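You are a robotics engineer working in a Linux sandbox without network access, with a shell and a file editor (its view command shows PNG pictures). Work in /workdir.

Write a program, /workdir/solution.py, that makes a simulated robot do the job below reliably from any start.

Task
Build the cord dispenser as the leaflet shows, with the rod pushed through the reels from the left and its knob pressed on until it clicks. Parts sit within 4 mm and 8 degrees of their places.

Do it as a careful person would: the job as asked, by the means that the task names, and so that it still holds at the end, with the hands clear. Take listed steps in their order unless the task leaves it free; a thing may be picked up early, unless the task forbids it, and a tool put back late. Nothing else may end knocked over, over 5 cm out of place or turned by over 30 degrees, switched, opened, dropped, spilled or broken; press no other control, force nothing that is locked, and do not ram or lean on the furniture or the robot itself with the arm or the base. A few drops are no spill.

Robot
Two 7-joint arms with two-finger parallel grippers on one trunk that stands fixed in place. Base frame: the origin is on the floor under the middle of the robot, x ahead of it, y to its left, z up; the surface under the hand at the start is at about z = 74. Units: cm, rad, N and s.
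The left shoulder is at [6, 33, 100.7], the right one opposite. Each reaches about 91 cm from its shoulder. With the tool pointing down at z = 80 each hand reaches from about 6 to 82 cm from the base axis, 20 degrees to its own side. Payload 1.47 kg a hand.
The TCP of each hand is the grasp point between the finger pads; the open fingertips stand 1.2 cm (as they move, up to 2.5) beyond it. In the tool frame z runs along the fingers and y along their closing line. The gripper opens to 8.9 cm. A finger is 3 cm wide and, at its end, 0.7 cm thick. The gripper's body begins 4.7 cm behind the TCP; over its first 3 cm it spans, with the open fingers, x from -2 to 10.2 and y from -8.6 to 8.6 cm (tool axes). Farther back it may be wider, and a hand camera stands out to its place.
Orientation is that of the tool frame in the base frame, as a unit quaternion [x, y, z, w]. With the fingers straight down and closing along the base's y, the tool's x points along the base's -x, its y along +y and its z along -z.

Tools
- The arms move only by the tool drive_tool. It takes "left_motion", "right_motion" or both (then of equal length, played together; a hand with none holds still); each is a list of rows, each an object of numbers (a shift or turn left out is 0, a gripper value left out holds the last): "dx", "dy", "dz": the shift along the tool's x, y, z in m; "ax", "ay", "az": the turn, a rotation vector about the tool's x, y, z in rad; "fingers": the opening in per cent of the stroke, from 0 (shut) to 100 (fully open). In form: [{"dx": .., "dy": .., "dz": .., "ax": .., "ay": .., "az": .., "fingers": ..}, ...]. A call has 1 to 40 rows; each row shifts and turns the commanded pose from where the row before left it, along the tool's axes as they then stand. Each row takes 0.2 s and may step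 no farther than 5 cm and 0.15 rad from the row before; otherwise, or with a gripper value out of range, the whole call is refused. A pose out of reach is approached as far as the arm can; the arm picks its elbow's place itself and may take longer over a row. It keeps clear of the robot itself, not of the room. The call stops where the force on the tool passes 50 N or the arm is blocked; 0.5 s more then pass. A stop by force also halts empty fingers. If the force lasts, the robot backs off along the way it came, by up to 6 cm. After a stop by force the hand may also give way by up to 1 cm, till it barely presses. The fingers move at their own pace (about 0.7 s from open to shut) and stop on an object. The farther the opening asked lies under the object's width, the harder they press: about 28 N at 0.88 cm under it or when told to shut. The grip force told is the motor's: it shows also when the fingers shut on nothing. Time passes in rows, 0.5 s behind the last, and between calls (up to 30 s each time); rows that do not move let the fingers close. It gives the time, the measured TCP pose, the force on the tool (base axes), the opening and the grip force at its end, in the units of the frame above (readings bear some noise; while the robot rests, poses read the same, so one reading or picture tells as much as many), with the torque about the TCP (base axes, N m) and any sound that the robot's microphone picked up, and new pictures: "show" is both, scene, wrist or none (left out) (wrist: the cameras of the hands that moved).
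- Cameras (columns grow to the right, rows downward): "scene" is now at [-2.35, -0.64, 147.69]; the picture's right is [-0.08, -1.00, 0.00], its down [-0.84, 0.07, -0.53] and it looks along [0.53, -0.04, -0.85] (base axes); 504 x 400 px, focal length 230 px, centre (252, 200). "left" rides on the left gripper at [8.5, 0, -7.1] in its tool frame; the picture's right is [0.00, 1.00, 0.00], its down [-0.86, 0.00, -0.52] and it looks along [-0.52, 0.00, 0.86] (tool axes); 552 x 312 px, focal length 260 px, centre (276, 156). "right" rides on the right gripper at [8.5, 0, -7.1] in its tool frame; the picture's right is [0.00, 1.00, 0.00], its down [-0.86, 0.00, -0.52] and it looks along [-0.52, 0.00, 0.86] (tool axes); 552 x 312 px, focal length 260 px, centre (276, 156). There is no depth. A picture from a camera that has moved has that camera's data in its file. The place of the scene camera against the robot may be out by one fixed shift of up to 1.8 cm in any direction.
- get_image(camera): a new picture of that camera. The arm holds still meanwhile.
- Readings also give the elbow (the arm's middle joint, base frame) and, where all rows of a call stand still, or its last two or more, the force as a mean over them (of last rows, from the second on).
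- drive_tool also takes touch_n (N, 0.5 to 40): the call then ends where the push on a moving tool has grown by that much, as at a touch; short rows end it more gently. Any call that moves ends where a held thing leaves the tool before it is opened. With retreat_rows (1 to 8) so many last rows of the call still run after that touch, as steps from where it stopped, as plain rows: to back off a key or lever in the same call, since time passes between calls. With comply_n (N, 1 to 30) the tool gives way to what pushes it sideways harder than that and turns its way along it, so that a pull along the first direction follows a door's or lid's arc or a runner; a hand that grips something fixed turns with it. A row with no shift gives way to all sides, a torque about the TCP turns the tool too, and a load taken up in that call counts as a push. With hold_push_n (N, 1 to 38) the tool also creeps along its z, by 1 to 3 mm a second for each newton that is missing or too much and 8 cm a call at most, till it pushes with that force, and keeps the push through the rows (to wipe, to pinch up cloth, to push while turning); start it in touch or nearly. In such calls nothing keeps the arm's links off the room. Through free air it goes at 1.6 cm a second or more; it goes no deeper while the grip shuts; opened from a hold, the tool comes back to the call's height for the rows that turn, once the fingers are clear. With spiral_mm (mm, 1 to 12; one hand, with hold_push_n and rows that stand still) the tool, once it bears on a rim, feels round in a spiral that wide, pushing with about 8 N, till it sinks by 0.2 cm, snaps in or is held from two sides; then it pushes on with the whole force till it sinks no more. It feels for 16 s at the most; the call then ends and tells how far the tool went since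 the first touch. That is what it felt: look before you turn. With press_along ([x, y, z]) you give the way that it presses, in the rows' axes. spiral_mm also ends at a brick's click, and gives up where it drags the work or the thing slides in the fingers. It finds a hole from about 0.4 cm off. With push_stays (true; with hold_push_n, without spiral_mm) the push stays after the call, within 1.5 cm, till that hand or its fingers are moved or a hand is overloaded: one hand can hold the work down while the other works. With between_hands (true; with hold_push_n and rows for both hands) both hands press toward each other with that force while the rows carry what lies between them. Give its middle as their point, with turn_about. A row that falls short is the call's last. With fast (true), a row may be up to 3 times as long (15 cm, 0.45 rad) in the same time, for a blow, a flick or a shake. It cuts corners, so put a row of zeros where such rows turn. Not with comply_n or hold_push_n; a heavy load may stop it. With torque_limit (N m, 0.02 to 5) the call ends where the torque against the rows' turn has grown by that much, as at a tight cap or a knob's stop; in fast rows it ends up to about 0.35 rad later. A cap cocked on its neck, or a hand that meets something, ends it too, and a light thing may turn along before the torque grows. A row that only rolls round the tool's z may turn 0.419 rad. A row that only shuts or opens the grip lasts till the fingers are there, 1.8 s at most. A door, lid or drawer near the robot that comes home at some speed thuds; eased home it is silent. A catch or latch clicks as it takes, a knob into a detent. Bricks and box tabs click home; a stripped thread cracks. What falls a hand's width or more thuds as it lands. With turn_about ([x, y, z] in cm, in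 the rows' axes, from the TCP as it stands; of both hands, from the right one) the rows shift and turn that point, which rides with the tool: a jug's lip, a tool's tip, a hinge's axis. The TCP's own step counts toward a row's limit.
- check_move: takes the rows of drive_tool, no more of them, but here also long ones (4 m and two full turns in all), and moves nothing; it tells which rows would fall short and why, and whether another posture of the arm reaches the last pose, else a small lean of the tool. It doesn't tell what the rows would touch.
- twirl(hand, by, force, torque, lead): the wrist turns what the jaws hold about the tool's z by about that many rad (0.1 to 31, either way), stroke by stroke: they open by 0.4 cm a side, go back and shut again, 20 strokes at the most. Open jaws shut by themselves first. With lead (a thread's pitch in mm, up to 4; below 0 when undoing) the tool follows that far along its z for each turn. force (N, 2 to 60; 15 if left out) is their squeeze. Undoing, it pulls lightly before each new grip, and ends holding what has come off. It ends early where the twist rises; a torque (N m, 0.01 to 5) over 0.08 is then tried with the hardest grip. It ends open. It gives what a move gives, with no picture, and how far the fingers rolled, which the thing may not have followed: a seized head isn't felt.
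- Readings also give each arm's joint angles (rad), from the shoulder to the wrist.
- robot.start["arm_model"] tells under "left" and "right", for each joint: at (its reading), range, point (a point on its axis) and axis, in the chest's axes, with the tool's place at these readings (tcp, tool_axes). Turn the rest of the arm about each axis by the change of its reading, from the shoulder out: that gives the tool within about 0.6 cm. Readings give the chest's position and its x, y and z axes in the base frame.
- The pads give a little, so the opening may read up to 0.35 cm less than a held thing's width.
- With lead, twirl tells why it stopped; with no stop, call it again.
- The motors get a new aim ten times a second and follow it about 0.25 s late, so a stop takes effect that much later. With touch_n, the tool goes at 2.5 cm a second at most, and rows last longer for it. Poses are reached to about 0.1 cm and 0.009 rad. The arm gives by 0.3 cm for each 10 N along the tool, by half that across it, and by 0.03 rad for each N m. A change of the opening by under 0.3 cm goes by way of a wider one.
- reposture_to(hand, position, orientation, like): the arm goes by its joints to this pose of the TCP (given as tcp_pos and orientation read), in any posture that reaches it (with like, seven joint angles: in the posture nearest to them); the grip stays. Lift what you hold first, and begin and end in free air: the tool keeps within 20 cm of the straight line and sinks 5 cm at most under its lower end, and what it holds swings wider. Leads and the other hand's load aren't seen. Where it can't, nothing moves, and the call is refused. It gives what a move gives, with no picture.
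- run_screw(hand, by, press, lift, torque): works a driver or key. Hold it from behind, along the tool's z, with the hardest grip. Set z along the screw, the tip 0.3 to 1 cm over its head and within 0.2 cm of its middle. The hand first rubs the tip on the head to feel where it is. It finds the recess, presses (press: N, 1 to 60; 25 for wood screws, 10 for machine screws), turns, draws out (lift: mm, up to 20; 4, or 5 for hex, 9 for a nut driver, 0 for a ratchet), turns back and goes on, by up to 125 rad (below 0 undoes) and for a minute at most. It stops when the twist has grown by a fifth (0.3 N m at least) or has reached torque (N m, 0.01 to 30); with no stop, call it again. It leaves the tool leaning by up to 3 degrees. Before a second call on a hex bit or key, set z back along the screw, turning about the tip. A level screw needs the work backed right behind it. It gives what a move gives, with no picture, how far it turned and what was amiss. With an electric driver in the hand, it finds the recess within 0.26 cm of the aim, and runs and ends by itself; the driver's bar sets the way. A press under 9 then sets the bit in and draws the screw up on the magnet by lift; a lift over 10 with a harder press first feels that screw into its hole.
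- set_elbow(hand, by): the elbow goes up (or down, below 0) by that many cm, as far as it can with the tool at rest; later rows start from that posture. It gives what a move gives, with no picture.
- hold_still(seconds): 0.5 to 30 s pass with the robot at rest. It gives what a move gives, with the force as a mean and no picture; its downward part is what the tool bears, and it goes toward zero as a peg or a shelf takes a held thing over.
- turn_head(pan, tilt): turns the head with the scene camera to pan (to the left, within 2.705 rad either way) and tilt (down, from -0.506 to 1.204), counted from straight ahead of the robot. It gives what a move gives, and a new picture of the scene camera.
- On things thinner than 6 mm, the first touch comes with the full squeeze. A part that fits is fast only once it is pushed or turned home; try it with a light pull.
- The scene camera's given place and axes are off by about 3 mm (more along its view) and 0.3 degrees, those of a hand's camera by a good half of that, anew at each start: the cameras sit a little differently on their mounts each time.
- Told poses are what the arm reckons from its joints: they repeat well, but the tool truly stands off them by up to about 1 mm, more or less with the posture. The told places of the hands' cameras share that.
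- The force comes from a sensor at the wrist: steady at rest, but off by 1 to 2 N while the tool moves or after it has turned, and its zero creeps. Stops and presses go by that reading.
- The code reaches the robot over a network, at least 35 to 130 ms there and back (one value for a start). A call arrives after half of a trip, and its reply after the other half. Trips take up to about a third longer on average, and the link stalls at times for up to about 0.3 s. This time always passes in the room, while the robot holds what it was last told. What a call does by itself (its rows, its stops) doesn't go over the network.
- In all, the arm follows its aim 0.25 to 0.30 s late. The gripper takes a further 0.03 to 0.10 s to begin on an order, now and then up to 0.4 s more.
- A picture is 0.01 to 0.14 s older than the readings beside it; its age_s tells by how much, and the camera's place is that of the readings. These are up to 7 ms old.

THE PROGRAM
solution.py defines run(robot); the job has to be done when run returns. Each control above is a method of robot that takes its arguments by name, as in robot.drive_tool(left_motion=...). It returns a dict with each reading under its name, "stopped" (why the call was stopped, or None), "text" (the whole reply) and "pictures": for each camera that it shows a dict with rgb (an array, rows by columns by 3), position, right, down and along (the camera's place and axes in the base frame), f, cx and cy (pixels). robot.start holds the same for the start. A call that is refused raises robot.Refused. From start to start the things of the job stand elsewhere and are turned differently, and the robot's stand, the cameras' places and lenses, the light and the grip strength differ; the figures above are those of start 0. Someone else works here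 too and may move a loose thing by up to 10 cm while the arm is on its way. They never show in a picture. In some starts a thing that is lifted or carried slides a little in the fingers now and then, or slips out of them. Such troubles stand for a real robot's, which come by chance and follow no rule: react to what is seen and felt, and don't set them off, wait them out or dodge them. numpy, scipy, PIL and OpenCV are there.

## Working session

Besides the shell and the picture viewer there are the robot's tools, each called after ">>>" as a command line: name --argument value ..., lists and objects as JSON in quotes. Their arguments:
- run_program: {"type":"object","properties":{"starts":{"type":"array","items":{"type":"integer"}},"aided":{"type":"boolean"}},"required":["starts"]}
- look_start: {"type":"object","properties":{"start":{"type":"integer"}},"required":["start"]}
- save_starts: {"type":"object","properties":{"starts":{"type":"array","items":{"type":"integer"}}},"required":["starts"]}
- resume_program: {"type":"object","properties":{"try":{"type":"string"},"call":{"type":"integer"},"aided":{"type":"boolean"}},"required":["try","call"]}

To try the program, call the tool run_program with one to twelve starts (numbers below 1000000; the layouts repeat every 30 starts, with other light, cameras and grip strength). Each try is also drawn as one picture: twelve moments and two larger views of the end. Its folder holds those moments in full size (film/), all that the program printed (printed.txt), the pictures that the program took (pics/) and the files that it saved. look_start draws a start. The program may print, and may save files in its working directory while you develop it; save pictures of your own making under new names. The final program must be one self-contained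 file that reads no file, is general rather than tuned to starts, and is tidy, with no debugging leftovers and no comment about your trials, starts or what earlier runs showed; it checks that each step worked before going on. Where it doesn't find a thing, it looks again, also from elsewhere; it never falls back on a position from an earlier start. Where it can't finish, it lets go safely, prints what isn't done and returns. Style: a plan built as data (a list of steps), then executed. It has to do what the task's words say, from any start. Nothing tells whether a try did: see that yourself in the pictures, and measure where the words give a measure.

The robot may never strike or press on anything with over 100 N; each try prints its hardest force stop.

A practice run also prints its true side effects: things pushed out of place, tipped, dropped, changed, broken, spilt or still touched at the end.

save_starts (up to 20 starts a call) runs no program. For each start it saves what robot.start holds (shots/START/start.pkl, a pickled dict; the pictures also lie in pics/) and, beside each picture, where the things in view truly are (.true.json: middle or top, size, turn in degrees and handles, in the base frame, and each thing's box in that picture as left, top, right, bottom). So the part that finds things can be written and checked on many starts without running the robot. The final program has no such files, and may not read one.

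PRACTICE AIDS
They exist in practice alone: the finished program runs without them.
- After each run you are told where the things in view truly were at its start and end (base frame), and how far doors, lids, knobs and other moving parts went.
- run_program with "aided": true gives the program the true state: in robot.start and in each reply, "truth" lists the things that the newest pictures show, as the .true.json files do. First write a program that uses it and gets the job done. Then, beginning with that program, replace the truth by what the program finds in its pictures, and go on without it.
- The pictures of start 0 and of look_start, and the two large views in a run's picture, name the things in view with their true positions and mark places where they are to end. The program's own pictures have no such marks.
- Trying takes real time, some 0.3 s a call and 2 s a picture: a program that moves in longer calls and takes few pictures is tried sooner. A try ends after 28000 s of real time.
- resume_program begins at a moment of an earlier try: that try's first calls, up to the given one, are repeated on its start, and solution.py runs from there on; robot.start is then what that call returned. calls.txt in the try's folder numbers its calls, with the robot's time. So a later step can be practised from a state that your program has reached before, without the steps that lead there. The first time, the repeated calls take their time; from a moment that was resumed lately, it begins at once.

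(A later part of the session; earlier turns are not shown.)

```bash
cd /workdir; head -c 29000 dev/src/7_hands*
```

```text
# ---------------------------------------------------------------- moving and looking

CRUISE = TABLE + 9.5
HOVER = 8.0
DETOURS = ((0, 0, 0), (5, 0, 0), (0, 6, 0), (10, 0, 0), (0, 0, 8), (0, 13, 0), (16, 0, 0), (10, 0, 10))
PARKING = {"left": ((36, 21), (54, 20), (24, 21)), "right": ((36, -30), (34, -56))}
SEARCH_SPOTS = ((42, 14), (42, -16), (58, 14), (58, -16), (32, 8), (34, -12), (44, -36), (60, -34), (62, 0))


class Scout:
    """Moves the hands through free air and finds things with their cameras."""

    def __init__(self, robot):
        self.body = Body(robot)
        self.world = World(self.body)
        self.surveyed = False

    def loaded(self, arm, tool, opening=None):
        """The solids of a hand at this pose, with what it carries."""
        solids = [(tool, hand_blocks(round(opening or arm.opening, 1)))]
        for name, local in self.world.load(arm).items():
            solids.append((tool @ local, SHAPES[name].blocks))
        return solids

    def cruise(self, arm, goal):
        """The height that a hand keeps on its way: an empty one above everything, a load just above what is near."""
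        held = list(self.world.load(arm))
        if not held:
            return CRUISE
        track = np.linspace(arm.aim[:2, 3], goal[:2, 3], 12)
        corners = corners_of(self.world.solids(held + ["leaflet"]))
        near = np.linalg.norm(corners[:, None, :2] - track, axis=2).min(1) < SHAPES[held[0]].radius + 9
        return 1.5 + corners[near, 2].max(initial=TABLE)

    def route(self, arm, goal, joints, opening):
        """Waypoints to the goal that pass over everything, the wrist turning the way that its joints allow.

        None if the other hand is in the way.
        """
        held, other, cruise = list(self.world.load(arm)), self.body.other(arm), self.cruise(arm, goal)
        count = int(max(gap(arm.aim, goal) / 5, np.abs(joints - arm.joints).max() / 0.3)) + 1
        shares = np.arange(count + 1) / count
        plain = [pose(blend(arm.aim, goal, s)[:3, 3], arm.chain(arm.joints + s * (joints - arm.joints))[0][:3, :3])
                 for s in shares]
        plain[0], plain[-1] = arm.aim, goal
        routes = []
        for inward, outward, up in DETOURS:
            tools, room, apart = [], 2.0, 2.0
            for share, tool in zip(shares, plain):
                aside = inward * unit((self.world.front + 6 - tool[0, 3], 6 * arm.side - tool[1, 3], 0.1))
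                tool = pose((aside + (0, outward * arm.side, up)) * min(1, 2 * np.sin(PI * share))) @ tool
                tool = shift(z=max(0, cruise - lowest(self.loaded(arm, tool, opening)))) @ tool
                tools.append(tool)
                if share > 0:
                    solids = self.loaded(arm, tool, opening)
                    room = min(room, self.world.room(solids, held) + (share == 1))
                    apart = min(apart, separation(solids, self.loaded(other, other.tool)) - (share < 1))
            if apart > 0.3:
                routes.append((min(room, apart), tools))
                if min(room, apart) > 1.4:
                    break
        return max(routes, key=first)[1] if routes else None

    def travel(self, arm, goal, opening=None, firm=False):
        """Goes to a pose in free air and arrives with the elbow up. Unless firm, the other hand may be sent aside."""
        joints = arm.solve(goal)
        if joints is None:
            raise Trouble(f"a pose is out of the {arm.name} hand's reach")
        if gap(arm.aim, goal) > 3 or np.abs(joints - arm.joints).max() > 0.5:
            route = self.route(arm, goal, joints, opening)
            if route is None and not firm:
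                self.park(self.body.other(arm), goal)
                route = self.route(arm, goal, joints, opening)
            if route is None:
                raise Trouble("the hands are in each other's way")
            self.body.drive(arm, route, opening=opening)
            above = arm.solve(route[-1])
            if above is not None and (np.abs(above - arm.joints).max() > 0.45 or gap(arm.tool, route[-1]) > 1):
                with contextlib.suppress(Trouble):
                    self.body.reposture(arm, route[-1], above)
                if gap(arm.tool, route[-1]) > 2:
                    raise Trouble(f"the {arm.name} hand did not get through")
        self.body.move(arm, goal, opening=opening, still=1)

    def descend(self, arm, goal, slack=0.0):
        """A straight move that backs off from an unexpected touch, unless that comes within slack of the goal."""
        start = arm.aim
        if self.body.drive(arm, [goal], step=0.5, still=1, touch_n=5)["stopped"]:
            if gap(arm.tool, goal) > slack:
                self.body.drive(arm, [start])
                raise Trouble(f"the {arm.name} hand met something on its way")
            self.body.drive(arm, [arm.aim @ shift(z=-0.15)])

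    def park(self, arm, clear_of=None):
        """Takes a hand up to its own side, away from a pose if one is given."""
        spots = PARKING[arm.name]
        spot = spots[0] if clear_of is None else max(spots, key=lambda s: min(np.linalg.norm(clear_of[:2, 3] - s), 24))
        goal = shift(*spot, TABLE + 24) @ turn(Z, -arm.side * PI / 2) @ DOWN
        if gap(arm.tool, goal) > 2:
            self.travel(arm, goal, None if self.world.load(arm) else STROKE, firm=True)

    def look(self, arm):
        return self.world.view(arm, self.body.robot.get_image(camera=arm.name)["pictures"][arm.name])

    def look_from(self, arm, tool):
        self.travel(arm, tool, STROKE)
        view = self.look(arm)
        self.world.observe(view)
        return view

    def free_arm(self, spot):
        """The empty hand that is better placed for a spot."""
        return min(self.body.arms, key=lambda arm: (bool(self.world.load(arm)), -arm.side * spot[1]))

    @staticmethod
    def overhead(arm, x, y):
        """The pose from which the camera looks straight down on the table round this point."""
        tool = shift(x + 3.6, y, TABLE + 27) @ DOWN @ turn(Y, 0.54)
        if arm.solve(tool) is None:
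            tool = shift(x - 3.6, y, TABLE + 27) @ turn(Z, PI) @ DOWN @ turn(Y, 0.54)
        return tool

    def close_ups(self, arm, point, bearing):
        """Up to two poses from which the camera sees a point from near by, if possible from opposite sides."""
        tools, joints, other = [], arm.joints, self.body.other(arm)
        for swing, lean in ((0, 0.45), (PI, 0.45), (PI / 2, 0.45), (-PI / 2, 0.45), (0, 0)):
            out, options = apply(turn(Z, bearing + swing) @ turn(Y, lean), Z), []
            for roll in SPINS[::3]:
                tool = frame(point + 23 * out, -out, roll[:3, 0]) @ inverse(arm.mount)
                hand = [(tool, hand_blocks(STROKE))]
                if tool[2, 2] < -0.7 and min(self.world.room(hand), separation(hand, self.loaded(other, other.tool))) > 2:
                    if (posture := arm.solve(tool)) is not None:
                        options.append((np.abs(posture - joints).sum(), tool, posture))
            if options and len(tools) < 2:
                _, tool, joints = min(options, key=first)
                tools.append(tool)
        return tools

    def survey(self):
        """Calibrates the hand cameras and finds what is on the table."""
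        start, views, world = self.body.robot.start, [], self.world
        for arm in self.body.arms:
            arm.mount = camera_on_fingers([start["pictures"][arm.name]], arm.opening)[0]
            views.append(world.view(arm, start["pictures"][arm.name]))
        for view in views:
            world.observe(view)
        leaflet = find_leaflet(views, world.solids())
        if leaflet is not None:
            for name, place in world.load(None).items():
                if SHAPES["leaflet"].blocks[0].distance(apply(inverse(leaflet), place[None, :3, 3] + Z)) < 0:
                    del world.things[name]
            world.put("leaflet", leaflet)
        middle = world.place("base")[0, 3] - 5 if world.known("base") else 44
        for arm in self.body.arms:
            self.travel(arm, self.overhead(arm, np.clip(middle, 38, 56), 17 if arm.side > 0 else -21), STROKE)
            picture = self.body.robot.get_image(camera=arm.name)["pictures"][arm.name]
            arm.mount = camera_on_fingers([start["pictures"][arm.name], picture], arm.opening)[0]
            world.observe(world.view(arm, picture))
        self.surveyed = True
        for name in PARTS:
            self.find(name)

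    def is_surveyed(self):
        return self.surveyed

    def find(self, name):
        """Looks over the table until the part's place is known: first in its usual stance, then in any attitude."""
        world, spots = self.world, list(SEARCH_SPOTS)
        if name in world.last_seen:
            last = apply(world.last_seen[name], SHAPES[name].middle)[:2]
            spots = [last] + sorted(spots, key=lambda spot: np.linalg.norm(last - spot))
        for thorough, spot in itertools.product((True,) if name in world.fallen else (False, True), spots):
            if world.known(name):
                return
            arm, (x, y) = self.free_arm(spot), np.clip(spot, (32, -38), (62, 14))
            with contextlib.suppress(Trouble):
                views = [self.look_from(arm, self.overhead(arm, x, y + aside)) for aside in ((-6, 6) if thorough else (0,))]
                if thorough and not world.known(name):
                    self.hunt(name, views)
        if not world.known(name):
            raise Trouble(f"the {name} is nowhere to be seen")

    def hunt(self, name, views):
        """Seeks a part in any attitude in two views from afar, and makes sure of it from near by."""
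        world = self.world
        hints = [world.last_seen[name]] if name in world.last_seen else []
        if world.known("base"):
            hints.append(world.place("base") @ PARTS[name].seat)
        score, place = world.locate(name, views, hints)
        if score < GONE:
            return
        middle = apply(place, SHAPES[name].paint_middle)
        arm = self.free_arm(middle)
        if gap(self.body.other(arm).tool, place) < 30:
            self.park(self.body.other(arm), place)
        tools = self.close_ups(arm, middle, np.arctan2(place[1, 2], place[0, 2]))
        if len(tools) == 2:
            score, place = world.locate(name, [self.look_from(arm, tool) for tool in tools], hints + [place])
        if score > PLAUSIBLE:
            world.fallen.add(name)
            world.set_down(name, place)


# ---------------------------------------------------------------- picking, passing and putting down

Way = collections.namedtuple("Way", "likeness picker pick opening fitter grip")


def wide(grip):
    return min(grip.width + 2.2, STROKE)


class Hands(Scout):
    """Gets parts from where they lie into the right grip."""

    def __init__(self, robot):
        super().__init__(robot)
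        self.grip, self.way, self.missed = {}, {}, []

    def pick_posture(self, arm, name, tool, width):
        """What it costs to take a part with the tool at this pose, the opening for it and the wrist's angle.

        None where it can't be done.
        """
        if tool[2, 2] > -0.66 or lowest([(tool, hand_blocks(width))]) < TABLE + 0.05:
            return None
        for play in (2.2, 1.0):
            opening = min(width + play, STROKE)
            hands = [(tool @ shift(z=-back), hand_blocks(opening)) for back in (0, 2, 4, HOVER)]
            room = self.world.room(hands + [(tool, hand_blocks(width))], [name])
            if room > 0.08 and lowest(hands) > TABLE:
                break
        else:
            return None
        low, high = arm.solve(tool), arm.solve(tool @ shift(z=-HOVER))
        if low is None or high is None or np.abs(low - high).max() > 1:
            return None
        misses = sum(alike(tool, other, 1.5, 0.35) for other in self.missed)
        cost = 3 / (0.5 + min(room, 2.5)) + 2 * (2.2 - play) + 6 * (1 + tool[2, 2]) + 4 * abs(tool[2, 1]) + 4 * misses
        return cost + 0.2 * abs(low[6]) - 0.03 * arm.side * tool[1, 3], opening, low[6]

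    def fit_posture(self, arm, name, grip, base):
        """What it costs to seat a part in this grip with the wrist and the camera on the arm's own side."""
        tool = base @ PARTS[name].seat @ grip.tool
        if arm.side * tool[1, 2] > 0.2 or (arm.side * tool[1, 0] < -0.7 and name != "base"):
            return None
        joints = arm.solve(tool)
        room = self.world.room([(tool, hand_blocks(grip.width))], [name, "base"])
        return None if joints is None or room < 0.1 else (1 / min(room, 2.5) + 0.2 * abs(joints[6]), joints[6])

    def seating_ways(self, name, base):
        """Ways, with their costs, to get a part into a grip that seats it, by one hand or by both."""
        part, place = PARTS[name], self.world.place(name)
        for fitter, grip in itertools.product(self.body.arms, part.grips):
            fitting = self.fit_posture(fitter, name, grip, base)
            if fitting is None or self.world.load(fitter):
                continue
            picks = [(fitter, grip)] + [(self.body.other(fitter), other) for other in part.helps
                                        if self.meeting_axes(fitter, grip, other) is not None]
            for (picker, pick), likeness in itertools.product(picks, part.likenesses):
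                if picking := self.pick_posture(picker, name, place @ likeness @ pick.tool, pick.width):
                    cost = picking[0] + fitting[0] + (0.2 * abs(picking[2] - fitting[1]) if picker is fitter else 4)
                    yield cost, Way(likeness, picker, pick, picking[1], fitter, grip)

    def loose_ways(self, name):
        """Ways, with their costs, to lift a part from an awkward place and put it down in the open."""
        shape, place = SHAPES[name], self.world.place(name)
        down, arm = -place[2, :3], self.free_arm(place[:3, 3])
        pinches = [pinch for pinch in PARTS[name].pinches if abs(pinch[1] @ down) < (0.72 if shape.period else 0.3)]
        for (middle, closing, width), lean, aside in itertools.product(pinches, (0, 0.4, -0.4, 0.75, -0.75), (0, 1, -1)):
            approach = apply(turn(closing, lean), unit(down - closing * (closing @ down)))
            start = middle + aside * np.cross(closing, approach)
            shallowest = ((shape.corners - start) @ approach).min() + 0.5 if shape.period else 0.3
            for sense in (1, -1):
                for depth in np.arange(min(shallowest + 1.2, 1), shallowest - 0.01, -0.15):
                    pick, = grips(start + depth * approach, approach, closing, width, [sense])
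                    if picking := self.pick_posture(arm, name, place @ pick.tool, width):
                        cost = picking[0] + self.settling(name, place, place @ pick.tool)[0] + abs(aside) + shallowest - depth
                        yield cost + 0.3 * np.linalg.norm(middle - shape.middle), Way(UPRIGHT, arm, pick, picking[1], None, None)
                        break

    def choose_way(self, name, base):
        cost, way = min(self.seating_ways(name, base), key=first, default=(np.inf, None))
        if cost > 19:
            cost, way = min([(cost - 10, way), *self.loose_ways(name)], key=first)
        if way is None:
            raise Trouble(f"there is no way to take hold of the {name}")
        return way

    def sight(self, name, view):
        """Measures a part that is about to be taken, and forgets it if the view shows that it is gone."""
        world = self.world
        if name not in world.observe(view) and world.known(name):
            if world.holder(name) is None:
                world.follow(name, view, 0.3)
            else:
                guess = world.place(name)
                if world.holder(name) == "rest":
                    guess = shift(z=TABLE + ON_REST[name][2, 3] - guess[2, 3]) @ guess
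                score, place = world.fit(name, guess, [view], ON_TABLE * (0.1, 0.1, 0.3, 1, 1, 0.1))
                if score is not None and score > PLAUSIBLE:
                    world.put(name, place, world.holder(name))
                elif score is not None and score < GONE:
                    world.forget(name)
        if not world.known(name):
            raise Trouble(f"the {name} is not where it was")

    def close_on(self, arm, name, grip, opening):
        self.body.set_fingers(arm, 0)
        if not -0.75 < arm.opening - grip.width < 0.35:
            self.body.set_fingers(arm, opening)
            self.body.drive(arm, [arm.aim @ shift(z=-HOVER)])
            raise Trouble(f"the fingers did not close on the {name}")
        self.world.things[name], self.grip[name] = (arm, inverse(grip.tool)), grip

    def pick(self, name, way):
        """Takes a part up, unless it turns out to lie elsewhere, so that the way has to be chosen anew."""
        arm, world = way.picker, self.world
        world.put(name, world.place(name) @ way.likeness, world.holder(name))
        thought = world.place(name)
        self.missed.append(thought @ way.pick.tool)
        if gap(self.body.other(arm).tool, thought) < 24:
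            self.park(self.body.other(arm), thought)
        self.travel(arm, thought @ way.pick.tool @ shift(z=-HOVER), way.opening)
        self.sight(name, self.look(arm))
        goal = world.place(name) @ way.pick.tool
        if not alike(world.place(name), thought, 1.2, 0.2):
            return
        try:
            self.body.move(arm, goal @ shift(z=2 - HOVER))
            self.descend(arm, goal, 0.4)
            score, place = world.fit(name, world.place(name), [self.look(arm)])
            if score is not None and (score < GONE or not alike(place, world.place(name), 0.6, 0.15)):
                self.body.move(arm, goal @ shift(z=-HOVER))
                raise Trouble(f"the {name} is not between the fingers")
            self.close_on(arm, name, way.pick, way.opening)
        except Trouble:
            world.forget(name)
            raise
        self.missed.pop()
        self.way[name] = way
        self.body.drive(arm, self.way_out(arm, name), step=1.0)

    def way_out(self, arm, name):
        """Waypoints that lift a part clear; the rod is first drawn out of the base if its tip is in there."""
        tool, world = arm.aim, self.world
        if name == "rod" and world.known("base"):
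            x, y, z = apply(inverse(world.place("base")) @ world.place(name), ROD_LENGTH * Z)
            if abs(x) < WALL_X + 0.3 and np.hypot(y - AXLE_Y, z - AXLE_Z) < 1.3:
                tool = pose(-(x + WALL_X + 0.8) * world.place(name)[:3, 2]) @ tool
        return [tool, shift(z=2.5) @ tool]

    def holds(self, arm, name):
        return -0.75 < arm.opening - self.grip[name].width < 0.35

    def check_held(self, arm, name, views):
        """Measures how a part sits in the fingers. One view shows whether it has slid, two show where it is."""
        world, before, middle = self.world, self.world.place(name), SHAPES[name].middle
        if not self.holds(arm, name):
            raise Trouble(f"the {name} has slipped out")
        gripped, local = inverse(self.grip[name].tool), world.things[name][1]
        pitch = turn_between(UPRIGHT, local @ inverse(gripped))[1]
        centre = apply(local, middle)
        loose, swings = (UNTURNED, (0,)) if name == "rod" else (IN_FINGERS, (-0.15, 0, 0.15))

        def tried(x, z, swing, spread=loose):
            axes = turn(Y, pitch + swing) @ gripped
            at = centre + (x, 0, z)
            at[1] = apply(gripped, middle)[1]
            guess = arm.tool @ pose(at - apply(axes, middle)) @ axes
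            score, place = world.fit(name, guess, views, spread, arm.tool[:3, :3], (3, 2, 1.5))
            change = np.linalg.norm(apply(place, middle) - apply(before, middle))
            return (score or 0) - 0.04 * change - 0.1 * angle(before, place), place

        score, place = tried(0, 0, 0, loose if len(views) > 1 else AT_REST)
        if score < SURE or not alike(place, before, 0.15, 0.025):
            starts = itertools.product((-0.8, -0.4, 0, 0.4, 0.8), (-0.8, -0.4, 0, 0.4, 0.8, 1.3), swings)
            score, place = max((tried(*start) for start in starts), key=first)
        elif len(views) == 1:
            return
        if score < GONE:
            raise Trouble(f"the {name} is not seen in the fingers")
        world.put(name, place, arm)

    @staticmethod
    def meeting_axes(taker, taking, giving):
        """The part's turn at which two hands in these grips lean toward each other; None if they would clash."""
        if separation([(taking.tool, hand_blocks(wide(taking)))], [(giving.tool, hand_blocks(wide(giving)))]) < 0.1:
            return None
        a, b = taking.tool[:3, 2], giving.tool[:3, 2]
        down, left = unit(a + b), unit(b - a) * taker.side
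        return turn(X, 0.26 * taker.side) @ inverse(pose(axes=np.column_stack([np.cross(left, -down), left, -down])))

    def meeting_place(self, name, way):
        """A low place over a free patch of the table, beside the base, where both hands can hold the part."""
        axes, base = self.meeting_axes(way.fitter, way.grip, way.pick), self.world.place("base")
        near = np.array([min(base[0, 3], 56), base[1, 3] - 16 * way.fitter.side])
        spots = self.world.open_spots(name, near, 6)[:60]
        for height, spot in itertools.product((9, 11, 14, 17, 20), spots):
            place = shift(*spot, TABLE + height) @ axes
            holds = ((way.picker, place @ way.pick.tool), (way.fitter, place @ way.grip.tool))
            poses = [(arm, tool @ shift(z=back)) for arm, tool in holds for back in (0, -HOVER)]
            hands = [(tool, hand_blocks(STROKE)) for _, tool in poses]
            if (lowest(hands) > TABLE + 4 and self.world.room(hands, [name]) > 2.5
                    and all(arm.solve(tool) is not None for arm, tool in poses)):
                return place
        raise Trouble(f"there is no room to pass the {name} on")

    def pass_on(self, name, way):
        """Hands a part over in the air."""
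        giver, taker, world = way.picker, way.fitter, self.world
        self.travel(giver, self.meeting_place(name, way) @ way.pick.tool)
        self.check_held(giver, name, [self.look(giver)])
        self.travel(taker, world.place(name) @ way.grip.tool @ shift(z=-HOVER), wide(way.grip), firm=True)
        for back in (-3.0, 0.0):
            score, place = world.fit(name, world.place(name), [self.look(taker)], LOOSE * 0.3)
            if (score or 0) < PLAUSIBLE:
                self.body.move(taker, taker.aim @ shift(z=-4))
                raise Trouble(f"the {taker.name} hand does not see the {name}")
            world.put(name, place, giver)
            self.descend(taker, place @ way.grip.tool @ shift(z=back))
        self.close_on(taker, name, way.grip, wide(way.grip))
        self.body.set_fingers(giver, wide(way.pick))
        self.body.move(giver, giver.aim @ shift(z=-HOVER))

    def settling(self, name, place, tool):
        """The turn that lets a part, held like this, settle in a stance from which it can be taken; and its cost."""
        shape, options = SHAPES[name], []
        hand = corners_of([(tool, hand_blocks(2.0))])
        for (rank, stance), likeness in itertools.product(enumerate(shape.stances), PARTS[name].likenesses):
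            up = place[:3, :3] @ (stance @ inverse(likeness))[2, :3]
            axis, swing = unit(np.cross(up, Z) + 1e-9), np.arccos(np.clip(up[2], -1, 1))
            for share in (1, 0.8, 0.6, 0.4, 0):
                spin = turn(axis, share * swing)
                depth = apply(spin @ place, shape.corners)[:, 2].min() - apply(spin, hand)[:, 2].min()
                awkward = (spin @ tool)[2, 2] > -0.64 or depth > 0.6
                options.append((1.5 * rank + swing + 6 * (1 - share) * swing + 20 * awkward, spin))
                if not awkward:
                    break
        return min(options, key=first)

    def put_down(self, name):
        """Puts a held part down in the open, to be looked for again."""
        world, arm = self.world, self.world.holder(name)
        level = self.settling(name, world.place(name), arm.tool)[1] @ arm.tool
        middle = apply(level @ world.things[name][1], SHAPES[name].middle)
        spots = world.open_spots(name, arm.tool[:3, 3], SHAPES[name].radius + 4)[:40]
        for spot, yaw in itertools.product(spots, (0, 1.5, -1.5, 3)):
            goal = shift(*spot, TABLE) @ turn(Z, yaw) @ pose(-middle) @ level
            goal = shift(z=TABLE - lowest(self.loaded(arm, goal))) @ goal
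            if (world.room(self.loaded(arm, goal, wide(self.grip[name])), [name]) > 1.5
                    and all(arm.solve(shift(z=up) @ goal) is not None for up in (0, HOVER))):
                break
        else:
            raise Trouble(f"there is no room to put the {name} down")
        self.travel(arm, shift(z=3) @ goal)
        self.body.drive(arm, [shift(z=-0.8) @ goal], step=0.3, touch_n=3)
        self.body.drive(arm, [shift(z=0.15) @ arm.aim])
        world.forget(name)
        self.body.set_fingers(arm, wide(self.grip[name]))
        self.body.move(arm, arm.aim @ shift(z=-HOVER), step=2)

    def fetch(self, name, base):
        """Gets a part into a grip that seats it in the base at that pose, and gives the arm."""
        for _ in range(8):
            holder, way = self.world.holder(name), self.way.get(name)
            if not isinstance(holder, Arm):
                self.find(name)
                self.pick(name, self.choose_way(name, base))
            elif way.fitter is None:
                self.put_down(name)
            elif holder is not way.fitter:
                self.pass_on(name, way)
            else:
                return holder
        raise Trouble(f"the {name} could not be brought into the right grip")

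    def let_go(self, arm, name, holder, spread=1.2):
        """Opens the fingers a little, leaves the part with its new holder and draws the hand back."""
        self.world.put(name, self.world.place(name), holder)
        self.body.set_fingers(arm, min(self.grip[name].width + spread, STROKE))
        self.body.move(arm, shift(z=HOVER) @ arm.aim, step=2.5, still=1)

    def recover(self, put_down):
        """After trouble: notes what the fingers have lost, lifts both hands clear and, if asked, empties them."""
        for arm in self.body.arms:
            for name in self.world.load(arm):
                if not self.holds(arm, name):
                    self.world.forget(name)
        for arm in self.body.arms:
            rise = CRUISE - lowest(self.loaded(arm, arm.tool))
            if rise > 0.5 and gap(*[arm.tool for arm in self.body.arms]) > 12:
                self.body.drive(arm, [shift(z=rise) @ arm.aim], step=2)
        for arm in self.body.arms if put_down else ():
            for name in self.world.load(arm):
                self.put_down(name)
```

```bash
cd /workdir; tail -c +29001 dev/src/7_hands*; cat dev/src/8_job*
```

```text
# ---------------------------------------------------------------- the job

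LEFT_STROKE = box((-29, 0), both(3.5, AXLE_Y), (3.4, 12))
RIGHT_STROKE = box((0, 20), both(9, AXLE_Y), (3.4, 12))
HEADROOM = box(both(16), both(9, AXLE_Y), (7, 16))
GLEAM_NOISE = 0.015
PECKS = 0.35 * np.array([0 * Z, Z, -Z, Y, -Y, Z + Y, -Z - Y, Z - Y, Y - Z])


def upright_on_table(place):
    return shift(*place[:2, 3], TABLE) @ turn(Z, heading(place))


class Job(Hands):
    """The steps of the leaflet, each with a test of whether it is done."""

    def __init__(self, robot):
        super().__init__(robot)
        self.clicked = False

    def suits_base(self, place, margin):
        """Whether the base faces the robot at this pose, with room for the hands where they still have to go."""
        world = self.world
        strokes = [HEADROOM] + [LEFT_STROKE] * (not self.is_seated("rod")) + [RIGHT_STROKE] * (not self.knob_clicked())
        fixed = [(world.place(name), SHAPES[name].blocks) for name in world.load(None)
                 if name != "base" and name not in world.fallen]
        return (abs(wrap(heading(place) + PI / 2)) < 0.3 + 0.1 * (margin < 0) and place[1, 3] < world.wall - 33 - min(margin, 0)
                and separation([(place, SHAPES["base"].blocks[:3])], world.solids(["base"])) > margin
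                and separation([(place, strokes)], fixed) > min(margin, 0.2))

    def base_spot(self):
        """The nearest place that suits the base."""
        now = upright_on_table(self.world.place("base"))

        def cost(place):
            return (gap(place, now) + 0.5 * np.hypot(place[0, 3] - 47, place[1, 3])
                    + 12 * abs(wrap(heading(place) + PI / 2)))

        spots = [shift(now[0, 3] + x, now[1, 3] + y, TABLE) @ turn(Z, yaw - PI / 2)
                 for x in range(-8, 9, 2) for y in range(-12, 13, 2) for yaw in (0, -0.2, 0.2)]
        for margin, place in itertools.product((3.0, 1.5, 0.4), sorted(spots, key=cost)):
            if place[0, 3] > self.world.front + 5 and self.suits_base(place, margin):
                return place
        raise Trouble("there is no free place for the base")

    def base_ready(self):
        world = self.world
        if world.holder("base") is not None or world.place("base")[2, 2] < 0.998:
            return False
        return self.is_seated("comb") or self.suits_base(world.place("base"), -0.8 if world.load("base") else -0.1)

    def set_base(self):
        """Stands the base with its pins toward the robot and with room along its axle."""
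        world = self.world
        self.find("base")
        if self.base_ready():
            return
        if world.holder("base") is None:
            self.recover(put_down=True)
        arm = self.fetch("base", self.base_spot())
        self.travel(arm, shift(z=3) @ self.base_spot() @ self.grip["base"].tool)
        view = self.look(arm)
        self.check_held(arm, "base", [view])
        world.observe(view)
        goal = self.base_spot() @ inverse(world.things["base"][1])
        self.travel(arm, shift(z=2.5) @ goal)
        self.body.drive(arm, [shift(z=-0.6) @ goal], step=0.3, touch_n=4)
        self.let_go(arm, "base", None, 2)
        world.put("base", upright_on_table(world.place("base")))
        if "base" not in world.observe(self.look(arm)):
            raise Trouble("the base is not seen standing on the table")

    def tool_for(self, name, offset):
        """The tool's pose that puts the held part at its seat, shifted by offset along the base's axes."""
        return self.world.place("base") @ pose(offset) @ PARTS[name].seat @ inverse(self.world.things[name][1])

    def offset(self, name):
        return (inverse(self.world.place("base")) @ self.world.place(name))[:3, 3] - PARTS[name].seat[:3, 3]

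    def is_seated(self, name, slack=(0.45, 0.35, 0.35)):
        if self.world.holder(name) != "base":
            return False
        local, seat = self.world.things[name][1], PARTS[name].seat
        return bool((np.abs(local[:3, 3] - seat[:3, 3]) < slack).all()) and angle(local, seat) < 0.25

    def vantage(self, arm, target, slant, working):
        """A pose from which a hand sees a point of the base from its own side, turned by slant to front or back.

        It keeps clear of the solids in working.
        """
        base = self.world.place("base")
        for (distance, height), swing in itertools.product(((24, 0.6), (27, 0.62), (30, 0.65), (34, 0.65)),
                                                           (slant, -slant, 0.6 * slant)):
            out = apply(turn(Z, heading(base) + PI / 2 + arm.side * (PI / 2 + swing)) @ turn(Y, -height), X)
            tool = frame(apply(base, target) + distance * out, -out, np.cross(out, Z)) @ inverse(arm.mount)
            hand = [(tool, hand_blocks(STROKE))]
            if separation(hand, working) > 3 and self.world.room(hand) > 2 and arm.solve(tool) is not None:
                return tool
        return None

    def watch(self, arm, name, offsets, slant):
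        """Has the other hand watch the place where this one holds a part at these offsets from its seat."""
        watcher = self.body.other(arm)
        working = [solid for offset in offsets for solid in self.loaded(arm, self.tool_for(name, offset))]
        tool = self.vantage(watcher, (PARTS[name].seat[0, 3], AXLE_Y, 5), slant, working)
        if tool is None:
            self.park(watcher)
        elif not alike(watcher.tool, tool, 3.5, 0.15):
            self.travel(watcher, tool, STROKE, firm=True)

    def base_views(self, arm):
        """Both hands' views. The base is measured in this hand's if that shows it, and sets the other camera right."""
        world, views = self.world, [self.look(arm), self.look(self.body.other(arm))]
        shown = [view.shows(SHAPES["base"], world.place("base")) for view in views]
        lead, second = views if shown[0] > min(0.35, shown[1]) else views[::-1]
        if not world.follow("base", lead, 0.2):
            if not world.follow("base", second, 0.2):
                world.forget("base")
                raise Trouble("the base is not where it was")
        elif second.shows(SHAPES["base"], world.place("base")) > 0.3:
            score, base = world.fit("base", world.place("base"), [second])
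            if (score or 0) > PLAUSIBLE:
                second.camera = world.place("base") @ inverse(base) @ second.camera
        return views

    def measure(self, arm, name):
        """Measures the held part against the base."""
        world, views = self.world, self.base_views(arm)
        self.check_held(arm, name, views)
        if name == "rod":
            place, axis = world.place(name), arm.tool[:3, 1]
            swing = gleam_swing(views[1], place, axis)
            swing *= swing ** 2 / (swing ** 2 + GLEAM_NOISE ** 2)
            world.put(name, pose(place[:3, 3]) @ turn(axis, swing) @ pose(axes=place[:3, :3]), arm)
            if angle(world.things[name][1], inverse(self.grip[name].tool)) > 0.13:
                self.way[name] = self.way[name]._replace(fitter=None)
                raise Trouble("the rod has turned in the fingers")

    def line_up(self, arm, name, stages, slant=0.3):
        """Brings the held part by sight through these offsets from its seat; the first lies above everything."""
        before = self.world.place("base")
        self.travel(arm, self.tool_for(name, stages[0]))
        self.watch(arm, name, stages + [0.4 * stages[-1]], slant)
        self.measure(arm, name)
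        for goals in (stages[1:], stages[-1:], stages[-1:], []):
            if not alike(self.world.place("base"), before, 1.5, 0.1):
                raise Trouble("the base has moved")
            if goals and not alike(arm.tool, self.tool_for(name, goals[-1]), 0.12, 0.015):
                for goal in goals:
                    self.descend(arm, self.tool_for(name, goal))
                self.measure(arm, name)

    def review(self, arm, name):
        """Measures a part that has been left in the base, and forgets it if it is not seen there."""
        world, views = self.world, self.base_views(arm)
        base, seat = world.place("base"), PARTS[name].seat
        guesses, spread = [world.place(name)], LOOSE * 0.2
        if name in ("rod", "knob"):
            guesses, spread = [base @ shift(x) @ seat for x in self.offset(name)[0] + np.arange(-3, 3.1, 0.6)], ON_AXLE
        fits = [world.fit(name, guess, views, spread, base[:3, :3]) for guess in guesses + [base @ seat]]
        score, place = max(((score or 0, place) for score, place in fits), key=first)
        world.put(name, place, "base")
        if score < 0.5 * (GONE + PLAUSIBLE):
            world.forget(name)
            raise Trouble(f"the {name} is not seen in the base")

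    @contextlib.contextmanager
    def way_back(self, arm):
        """On trouble within, the hand first returns to where it is now."""
        start = arm.aim
        try:
            yield
        except Trouble:
            self.body.drive(arm, [start], step=1.0)
            raise

    def get(self, name, done, base=UPRIGHT):
        """Finds a part and gives the arm that then holds it; None if it turns out to be where it should."""
        self.find(name)
        return None if done(name) else self.fetch(name, self.world.place("base") @ base)

    def lower_in(self, name, entry, guided, spread):
        """Lowers a part into its seat. It first meets the base at the height entry, and is guided from guided down."""
        if not (arm := self.get(name, self.is_seated)):
            return
        self.line_up(arm, name, [max(entry + 2.5, 7) * Z, (entry + 0.5) * Z])
        self.body.move(arm, self.tool_for(name, (entry + 0.4) * Z))
        self.body.drive(arm, [self.tool_for(name, -0.4 * Z)], step=0.25, touch_n=5)
        if self.offset(name)[2] > guided:
            self.body.drive(arm, [arm.aim], still=2, hold_push_n=8, spiral_mm=3, press_along=(-arm.tool[2, :3]).tolist())
            arm.aim = arm.tool
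        if self.offset(name)[2] > guided:
            raise Trouble(f"the {name} does not go down")
        self.let_go(arm, name, "base", spread)
        self.review(arm, name)

    def rod_started(self, name):
        """Whether the rod runs through the left hole and the first reel."""
        if self.world.holder(name) != "base":
            return False
        local = self.world.things[name][1]
        _, y, z = apply(local, (-WALL_X - local[0, 3]) * Z)
        return local[0, 2] > 0.98 and local[0, 3] + ROD_LENGTH > -3 and np.hypot(y - AXLE_Y, z - AXLE_Z) < 0.9

    def at_wall(self, out):
        """The pose at which the fingers stand either side of the hole in the right wall, that far from it."""
        return self.world.place("base") @ grips((WALL_X + 1.5 + out, AXLE_Y, RAIL_Z), -Z, Y, 3.0, [-1])[0].tool

    @contextlib.contextmanager
    def base_backed(self):
        """Within, the right hand keeps the base from sliding along its axle."""
        arm = self.body.right
        self.travel(arm, shift(z=5) @ self.at_wall(1), 3.0, firm=True)
        for out in (1, 0.05):
            self.descend(arm, self.at_wall(out))
        try:
            yield
        finally:
            self.leave_end(arm)

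    def feed_rod(self, arm, out):
        """Pushes the held rod in until it stands out that far, and tells whether it got there.

        Where the tip catches, it is drawn back and set a little aside: past the left hole, by leaning the rod.
        The base goes along with the hand that backs it, which gives way a little.
        """
        world, backer, hole = self.world, self.body.other(arm), shift(0.5 - WALL_X, AXLE_Y, AXLE_Z)
        base, backed_at, x = world.place("base"), backer.tool[:3, 3], self.offset("rod")[0]
        axle, home = base[:3, 0], shift(-x) @ inverse(base @ hole) @ arm.aim
        for aside in PECKS:
            depth = ROD_LENGTH + x
            course = world.place("base") @ hole @ (pose(aside) if depth < 2 else turn(np.cross(X, aside), 1 / max(depth, 7)))
            if aside.any():
                self.body.drive(arm, [pose(-axle) @ arm.aim, course @ shift(x - 1) @ home], step=0.5)
            self.body.drive(arm, [course @ shift(-out) @ home], step=0.4, still=1, touch_n=7)
            world.put("base", base @ shift((backer.tool[:3, 3] - backed_at) @ axle))
            x = self.offset("rod")[0]
            if x > min(-out, 0) - 0.8:
                world.put("rod", world.place("base") @ shift(x) @ PARTS["rod"].seat, arm)
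                return True
        return False

    def start_rod(self, name):
        """Feeds the rod through the left wall and the first reels, as far as the fingers on its shaft allow."""
        if not (arm := self.get(name, self.rod_started, shift(-8))):
            return
        outside = -(ROD_LENGTH + 1.5) * X
        self.line_up(arm, name, [outside + 5 * Z, outside, -(ROD_LENGTH + 0.6) * X], 1.1)
        self.body.move(arm, self.tool_for(name, -(ROD_LENGTH + 0.5) * X))
        fingers = apply(inverse(self.world.things[name][1]), (-1.5, 0, fingertip(1.0)))[2]
        with self.base_backed(), self.way_back(arm):
            for out in (13.5, fingers + 0.7):
                if not self.feed_rod(arm, out):
                    raise Trouble("the rod does not go in")
                before = self.world.place("base")
                self.base_views(arm)
                if not alike(self.world.place("base"), before, 1, 0.1):
                    raise Trouble("the base has moved")
        self.let_go(arm, name, "base", 1.5)

    def check_rod(self):
        """Measures from above its head how far the rod is in."""
        self.travel(self.body.left, shift(z=5) @ self.world.place("rod") @ BY_HEAD.tool, wide(BY_HEAD))
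        self.review(self.body.left, "rod")

    def push_rod(self, name):
        """Takes the rod by its head and pushes it home."""
        arm = self.body.left
        self.recover(put_down=True)
        self.check_rod()
        if self.is_seated(name) or not self.rod_started(name):
            return
        with self.base_backed():
            self.descend(arm, self.world.place(name) @ BY_HEAD.tool)
            self.close_on(arm, name, BY_HEAD, wide(BY_HEAD))
            try:
                self.feed_rod(arm, -1.0)
            finally:
                self.let_go(arm, name, "base", 1.5)
        self.check_rod()

    def at_end(self, side, out):
        """The pose at which shut fingers touch the rod's head (side -1) or its knob (1), that much short of home."""
        tips = (side * (WALL_X + KNOB_LENGTH + 1.5 + out), AXLE_Y, AXLE_Z - 1.2)
        return self.world.place("base") @ grips(tips, -Z, Y, 0, [-side])[0].tool

    def back_rod(self):
        """Sets the left hand's shut fingers against the rod's head."""
        arm = self.body.left
        self.travel(arm, shift(z=5) @ self.at_end(-1, 1.2), 0, firm=True)
        self.descend(arm, self.at_end(-1, 1.2))
        self.body.drive(arm, [self.at_end(-1, 0)], step=0.3, touch_n=10)

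    def leave_end(self, arm):
        aside = pose(-1.2 * arm.side * self.world.place("base")[:3, 0]) @ arm.aim
        self.body.move(arm, aside, shift(z=HOVER) @ aside)

    def press(self, arm, tool_at):
        """Presses the knob on in short steps until it clicks or the push gets hard."""
        heard, axle = len(self.body.sounds), self.world.place("base")[:3, 0]
        for out in (0.5, 0.1, -0.2, -0.5, -0.8, -1.1, -1.4):
            reply = self.body.drive(arm, [tool_at(out)], step=0.2, still=1, touch_n=20)
            self.clicked |= any("snap" in sound or "click" in sound for sound in self.body.sounds[heard:])
            if self.clicked or reply["stopped"] or arm.force @ axle > 24:
                return

    def knob_started(self, name="knob"):
        return self.is_seated(name, (1.0, 0.4, 0.4))

    def knob_clicked(self, name="knob"):
        return self.clicked and self.knob_started(name)

    def start_knob(self, name):
        """Puts the knob on the rod's tip and presses it on, while the left hand backs the rod's head."""
        self.check_rod()
        if not self.is_seated("rod") or not (arm := self.get(name, self.knob_started)):
            return
        self.clicked = False
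        self.line_up(arm, name, [4 * X + 5 * Z, 4 * X, 2.4 * X], 1.1)
        with self.way_back(arm):
            self.back_rod()
            self.body.move(arm, self.tool_for(name, 2.0 * X))
            self.body.drive(arm, [self.tool_for(name, 0.7 * X)], step=0.2, still=1, touch_n=6)
            if self.offset(name)[0] > 1.1 or arm.force @ self.world.place("base")[:3, 0] > 5:
                raise Trouble("the knob does not go on the rod")
        try:
            self.press(arm, lambda out: self.tool_for(name, out * X))
        finally:
            self.let_go(arm, name, "base", 1.5)
        self.leave_end(self.body.left)
        self.review(arm, name)

    def click_knob(self, name):
        """Presses on the knob's end with shut fingers, against the left hand."""
        arm = self.body.right
        self.travel(arm, shift(z=5) @ self.at_end(1, 2), 0)
        self.back_rod()
        self.descend(arm, self.at_end(1, 2))
        self.press(arm, lambda out: self.at_end(1, out))
        for hand in (arm, self.body.left):
            self.leave_end(hand)
        self.body.set_fingers(arm, STROKE)
        self.review(arm, name)

    def hands_clear(self):
        return all(arm.tool[2, 3] > TABLE + 20 and not self.world.load(arm) for arm in self.body.arms)

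    def clear_hands(self):
        self.recover(put_down=True)
        for arm in self.body.arms:
            self.park(arm)


Step = collections.namedtuple("Step", "outcome done action part details", defaults=((), ()))

PLAN = [
    Step("table looked over", Job.is_surveyed, Job.survey),
    Step("base standing with its pins toward the robot", Job.base_ready, Job.set_base),
    Step("first divider in its slot", Job.is_seated, Job.lower_in, ("first divider",), (1.8, 1.1, 1.2)),
    Step("second divider in its slot", Job.is_seated, Job.lower_in, ("second divider",), (1.8, 1.1, 1.2)),
    Step("red reel in the left bay", Job.is_seated, Job.lower_in, ("red reel",), (4.4, 2.6, 1.2)),
    Step("yellow reel in the middle bay", Job.is_seated, Job.lower_in, ("yellow reel",), (3.5, 2.6, 1.2)),
    Step("blue reel in the right bay", Job.is_seated, Job.lower_in, ("blue reel",), (4.4, 2.6, 1.2)),
    Step("rod started from the left", Job.rod_started, Job.start_rod, ("rod",)),
    Step("rod pushed through the reels", Job.is_seated, Job.push_rod, ("rod",)),
    Step("knob on the rod", Job.knob_started, Job.start_knob, ("knob",)),
    Step("knob pressed on until it clicks", Job.knob_clicked, Job.click_knob, ("knob",)),
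    Step("comb on its pins", Job.is_seated, Job.lower_in, ("comb",), (1.6, 0.9, 0.7)),
    Step("hands clear", Job.hands_clear, Job.clear_hands),
]
PATIENCE = 9


def run(robot):
    """Always works on the first step of the plan that is not done, so that it goes back where something came undone."""
    job, tries = Job(robot), collections.Counter()

    def undone():
        return [step for step in PLAN if not step.done(job, *step.part)]

    while (steps := undone()) and tries[steps[0]] < PATIENCE:
        step = steps[0]
        tries[step] += 1
        try:
            step.action(job, *step.part, *step.details)
        except (Trouble, ValueError) as trouble:
            print(f"Trouble on the way to '{step.outcome}': {trouble}.")
            with contextlib.suppress(Trouble, ValueError):
                job.recover(put_down=tries[step] % 3 == 0)
    if undone():
        with contextlib.suppress(Trouble, ValueError):
            job.clear_hands()
        print("Not done:", "; ".join(step.outcome for step in undone()))
```

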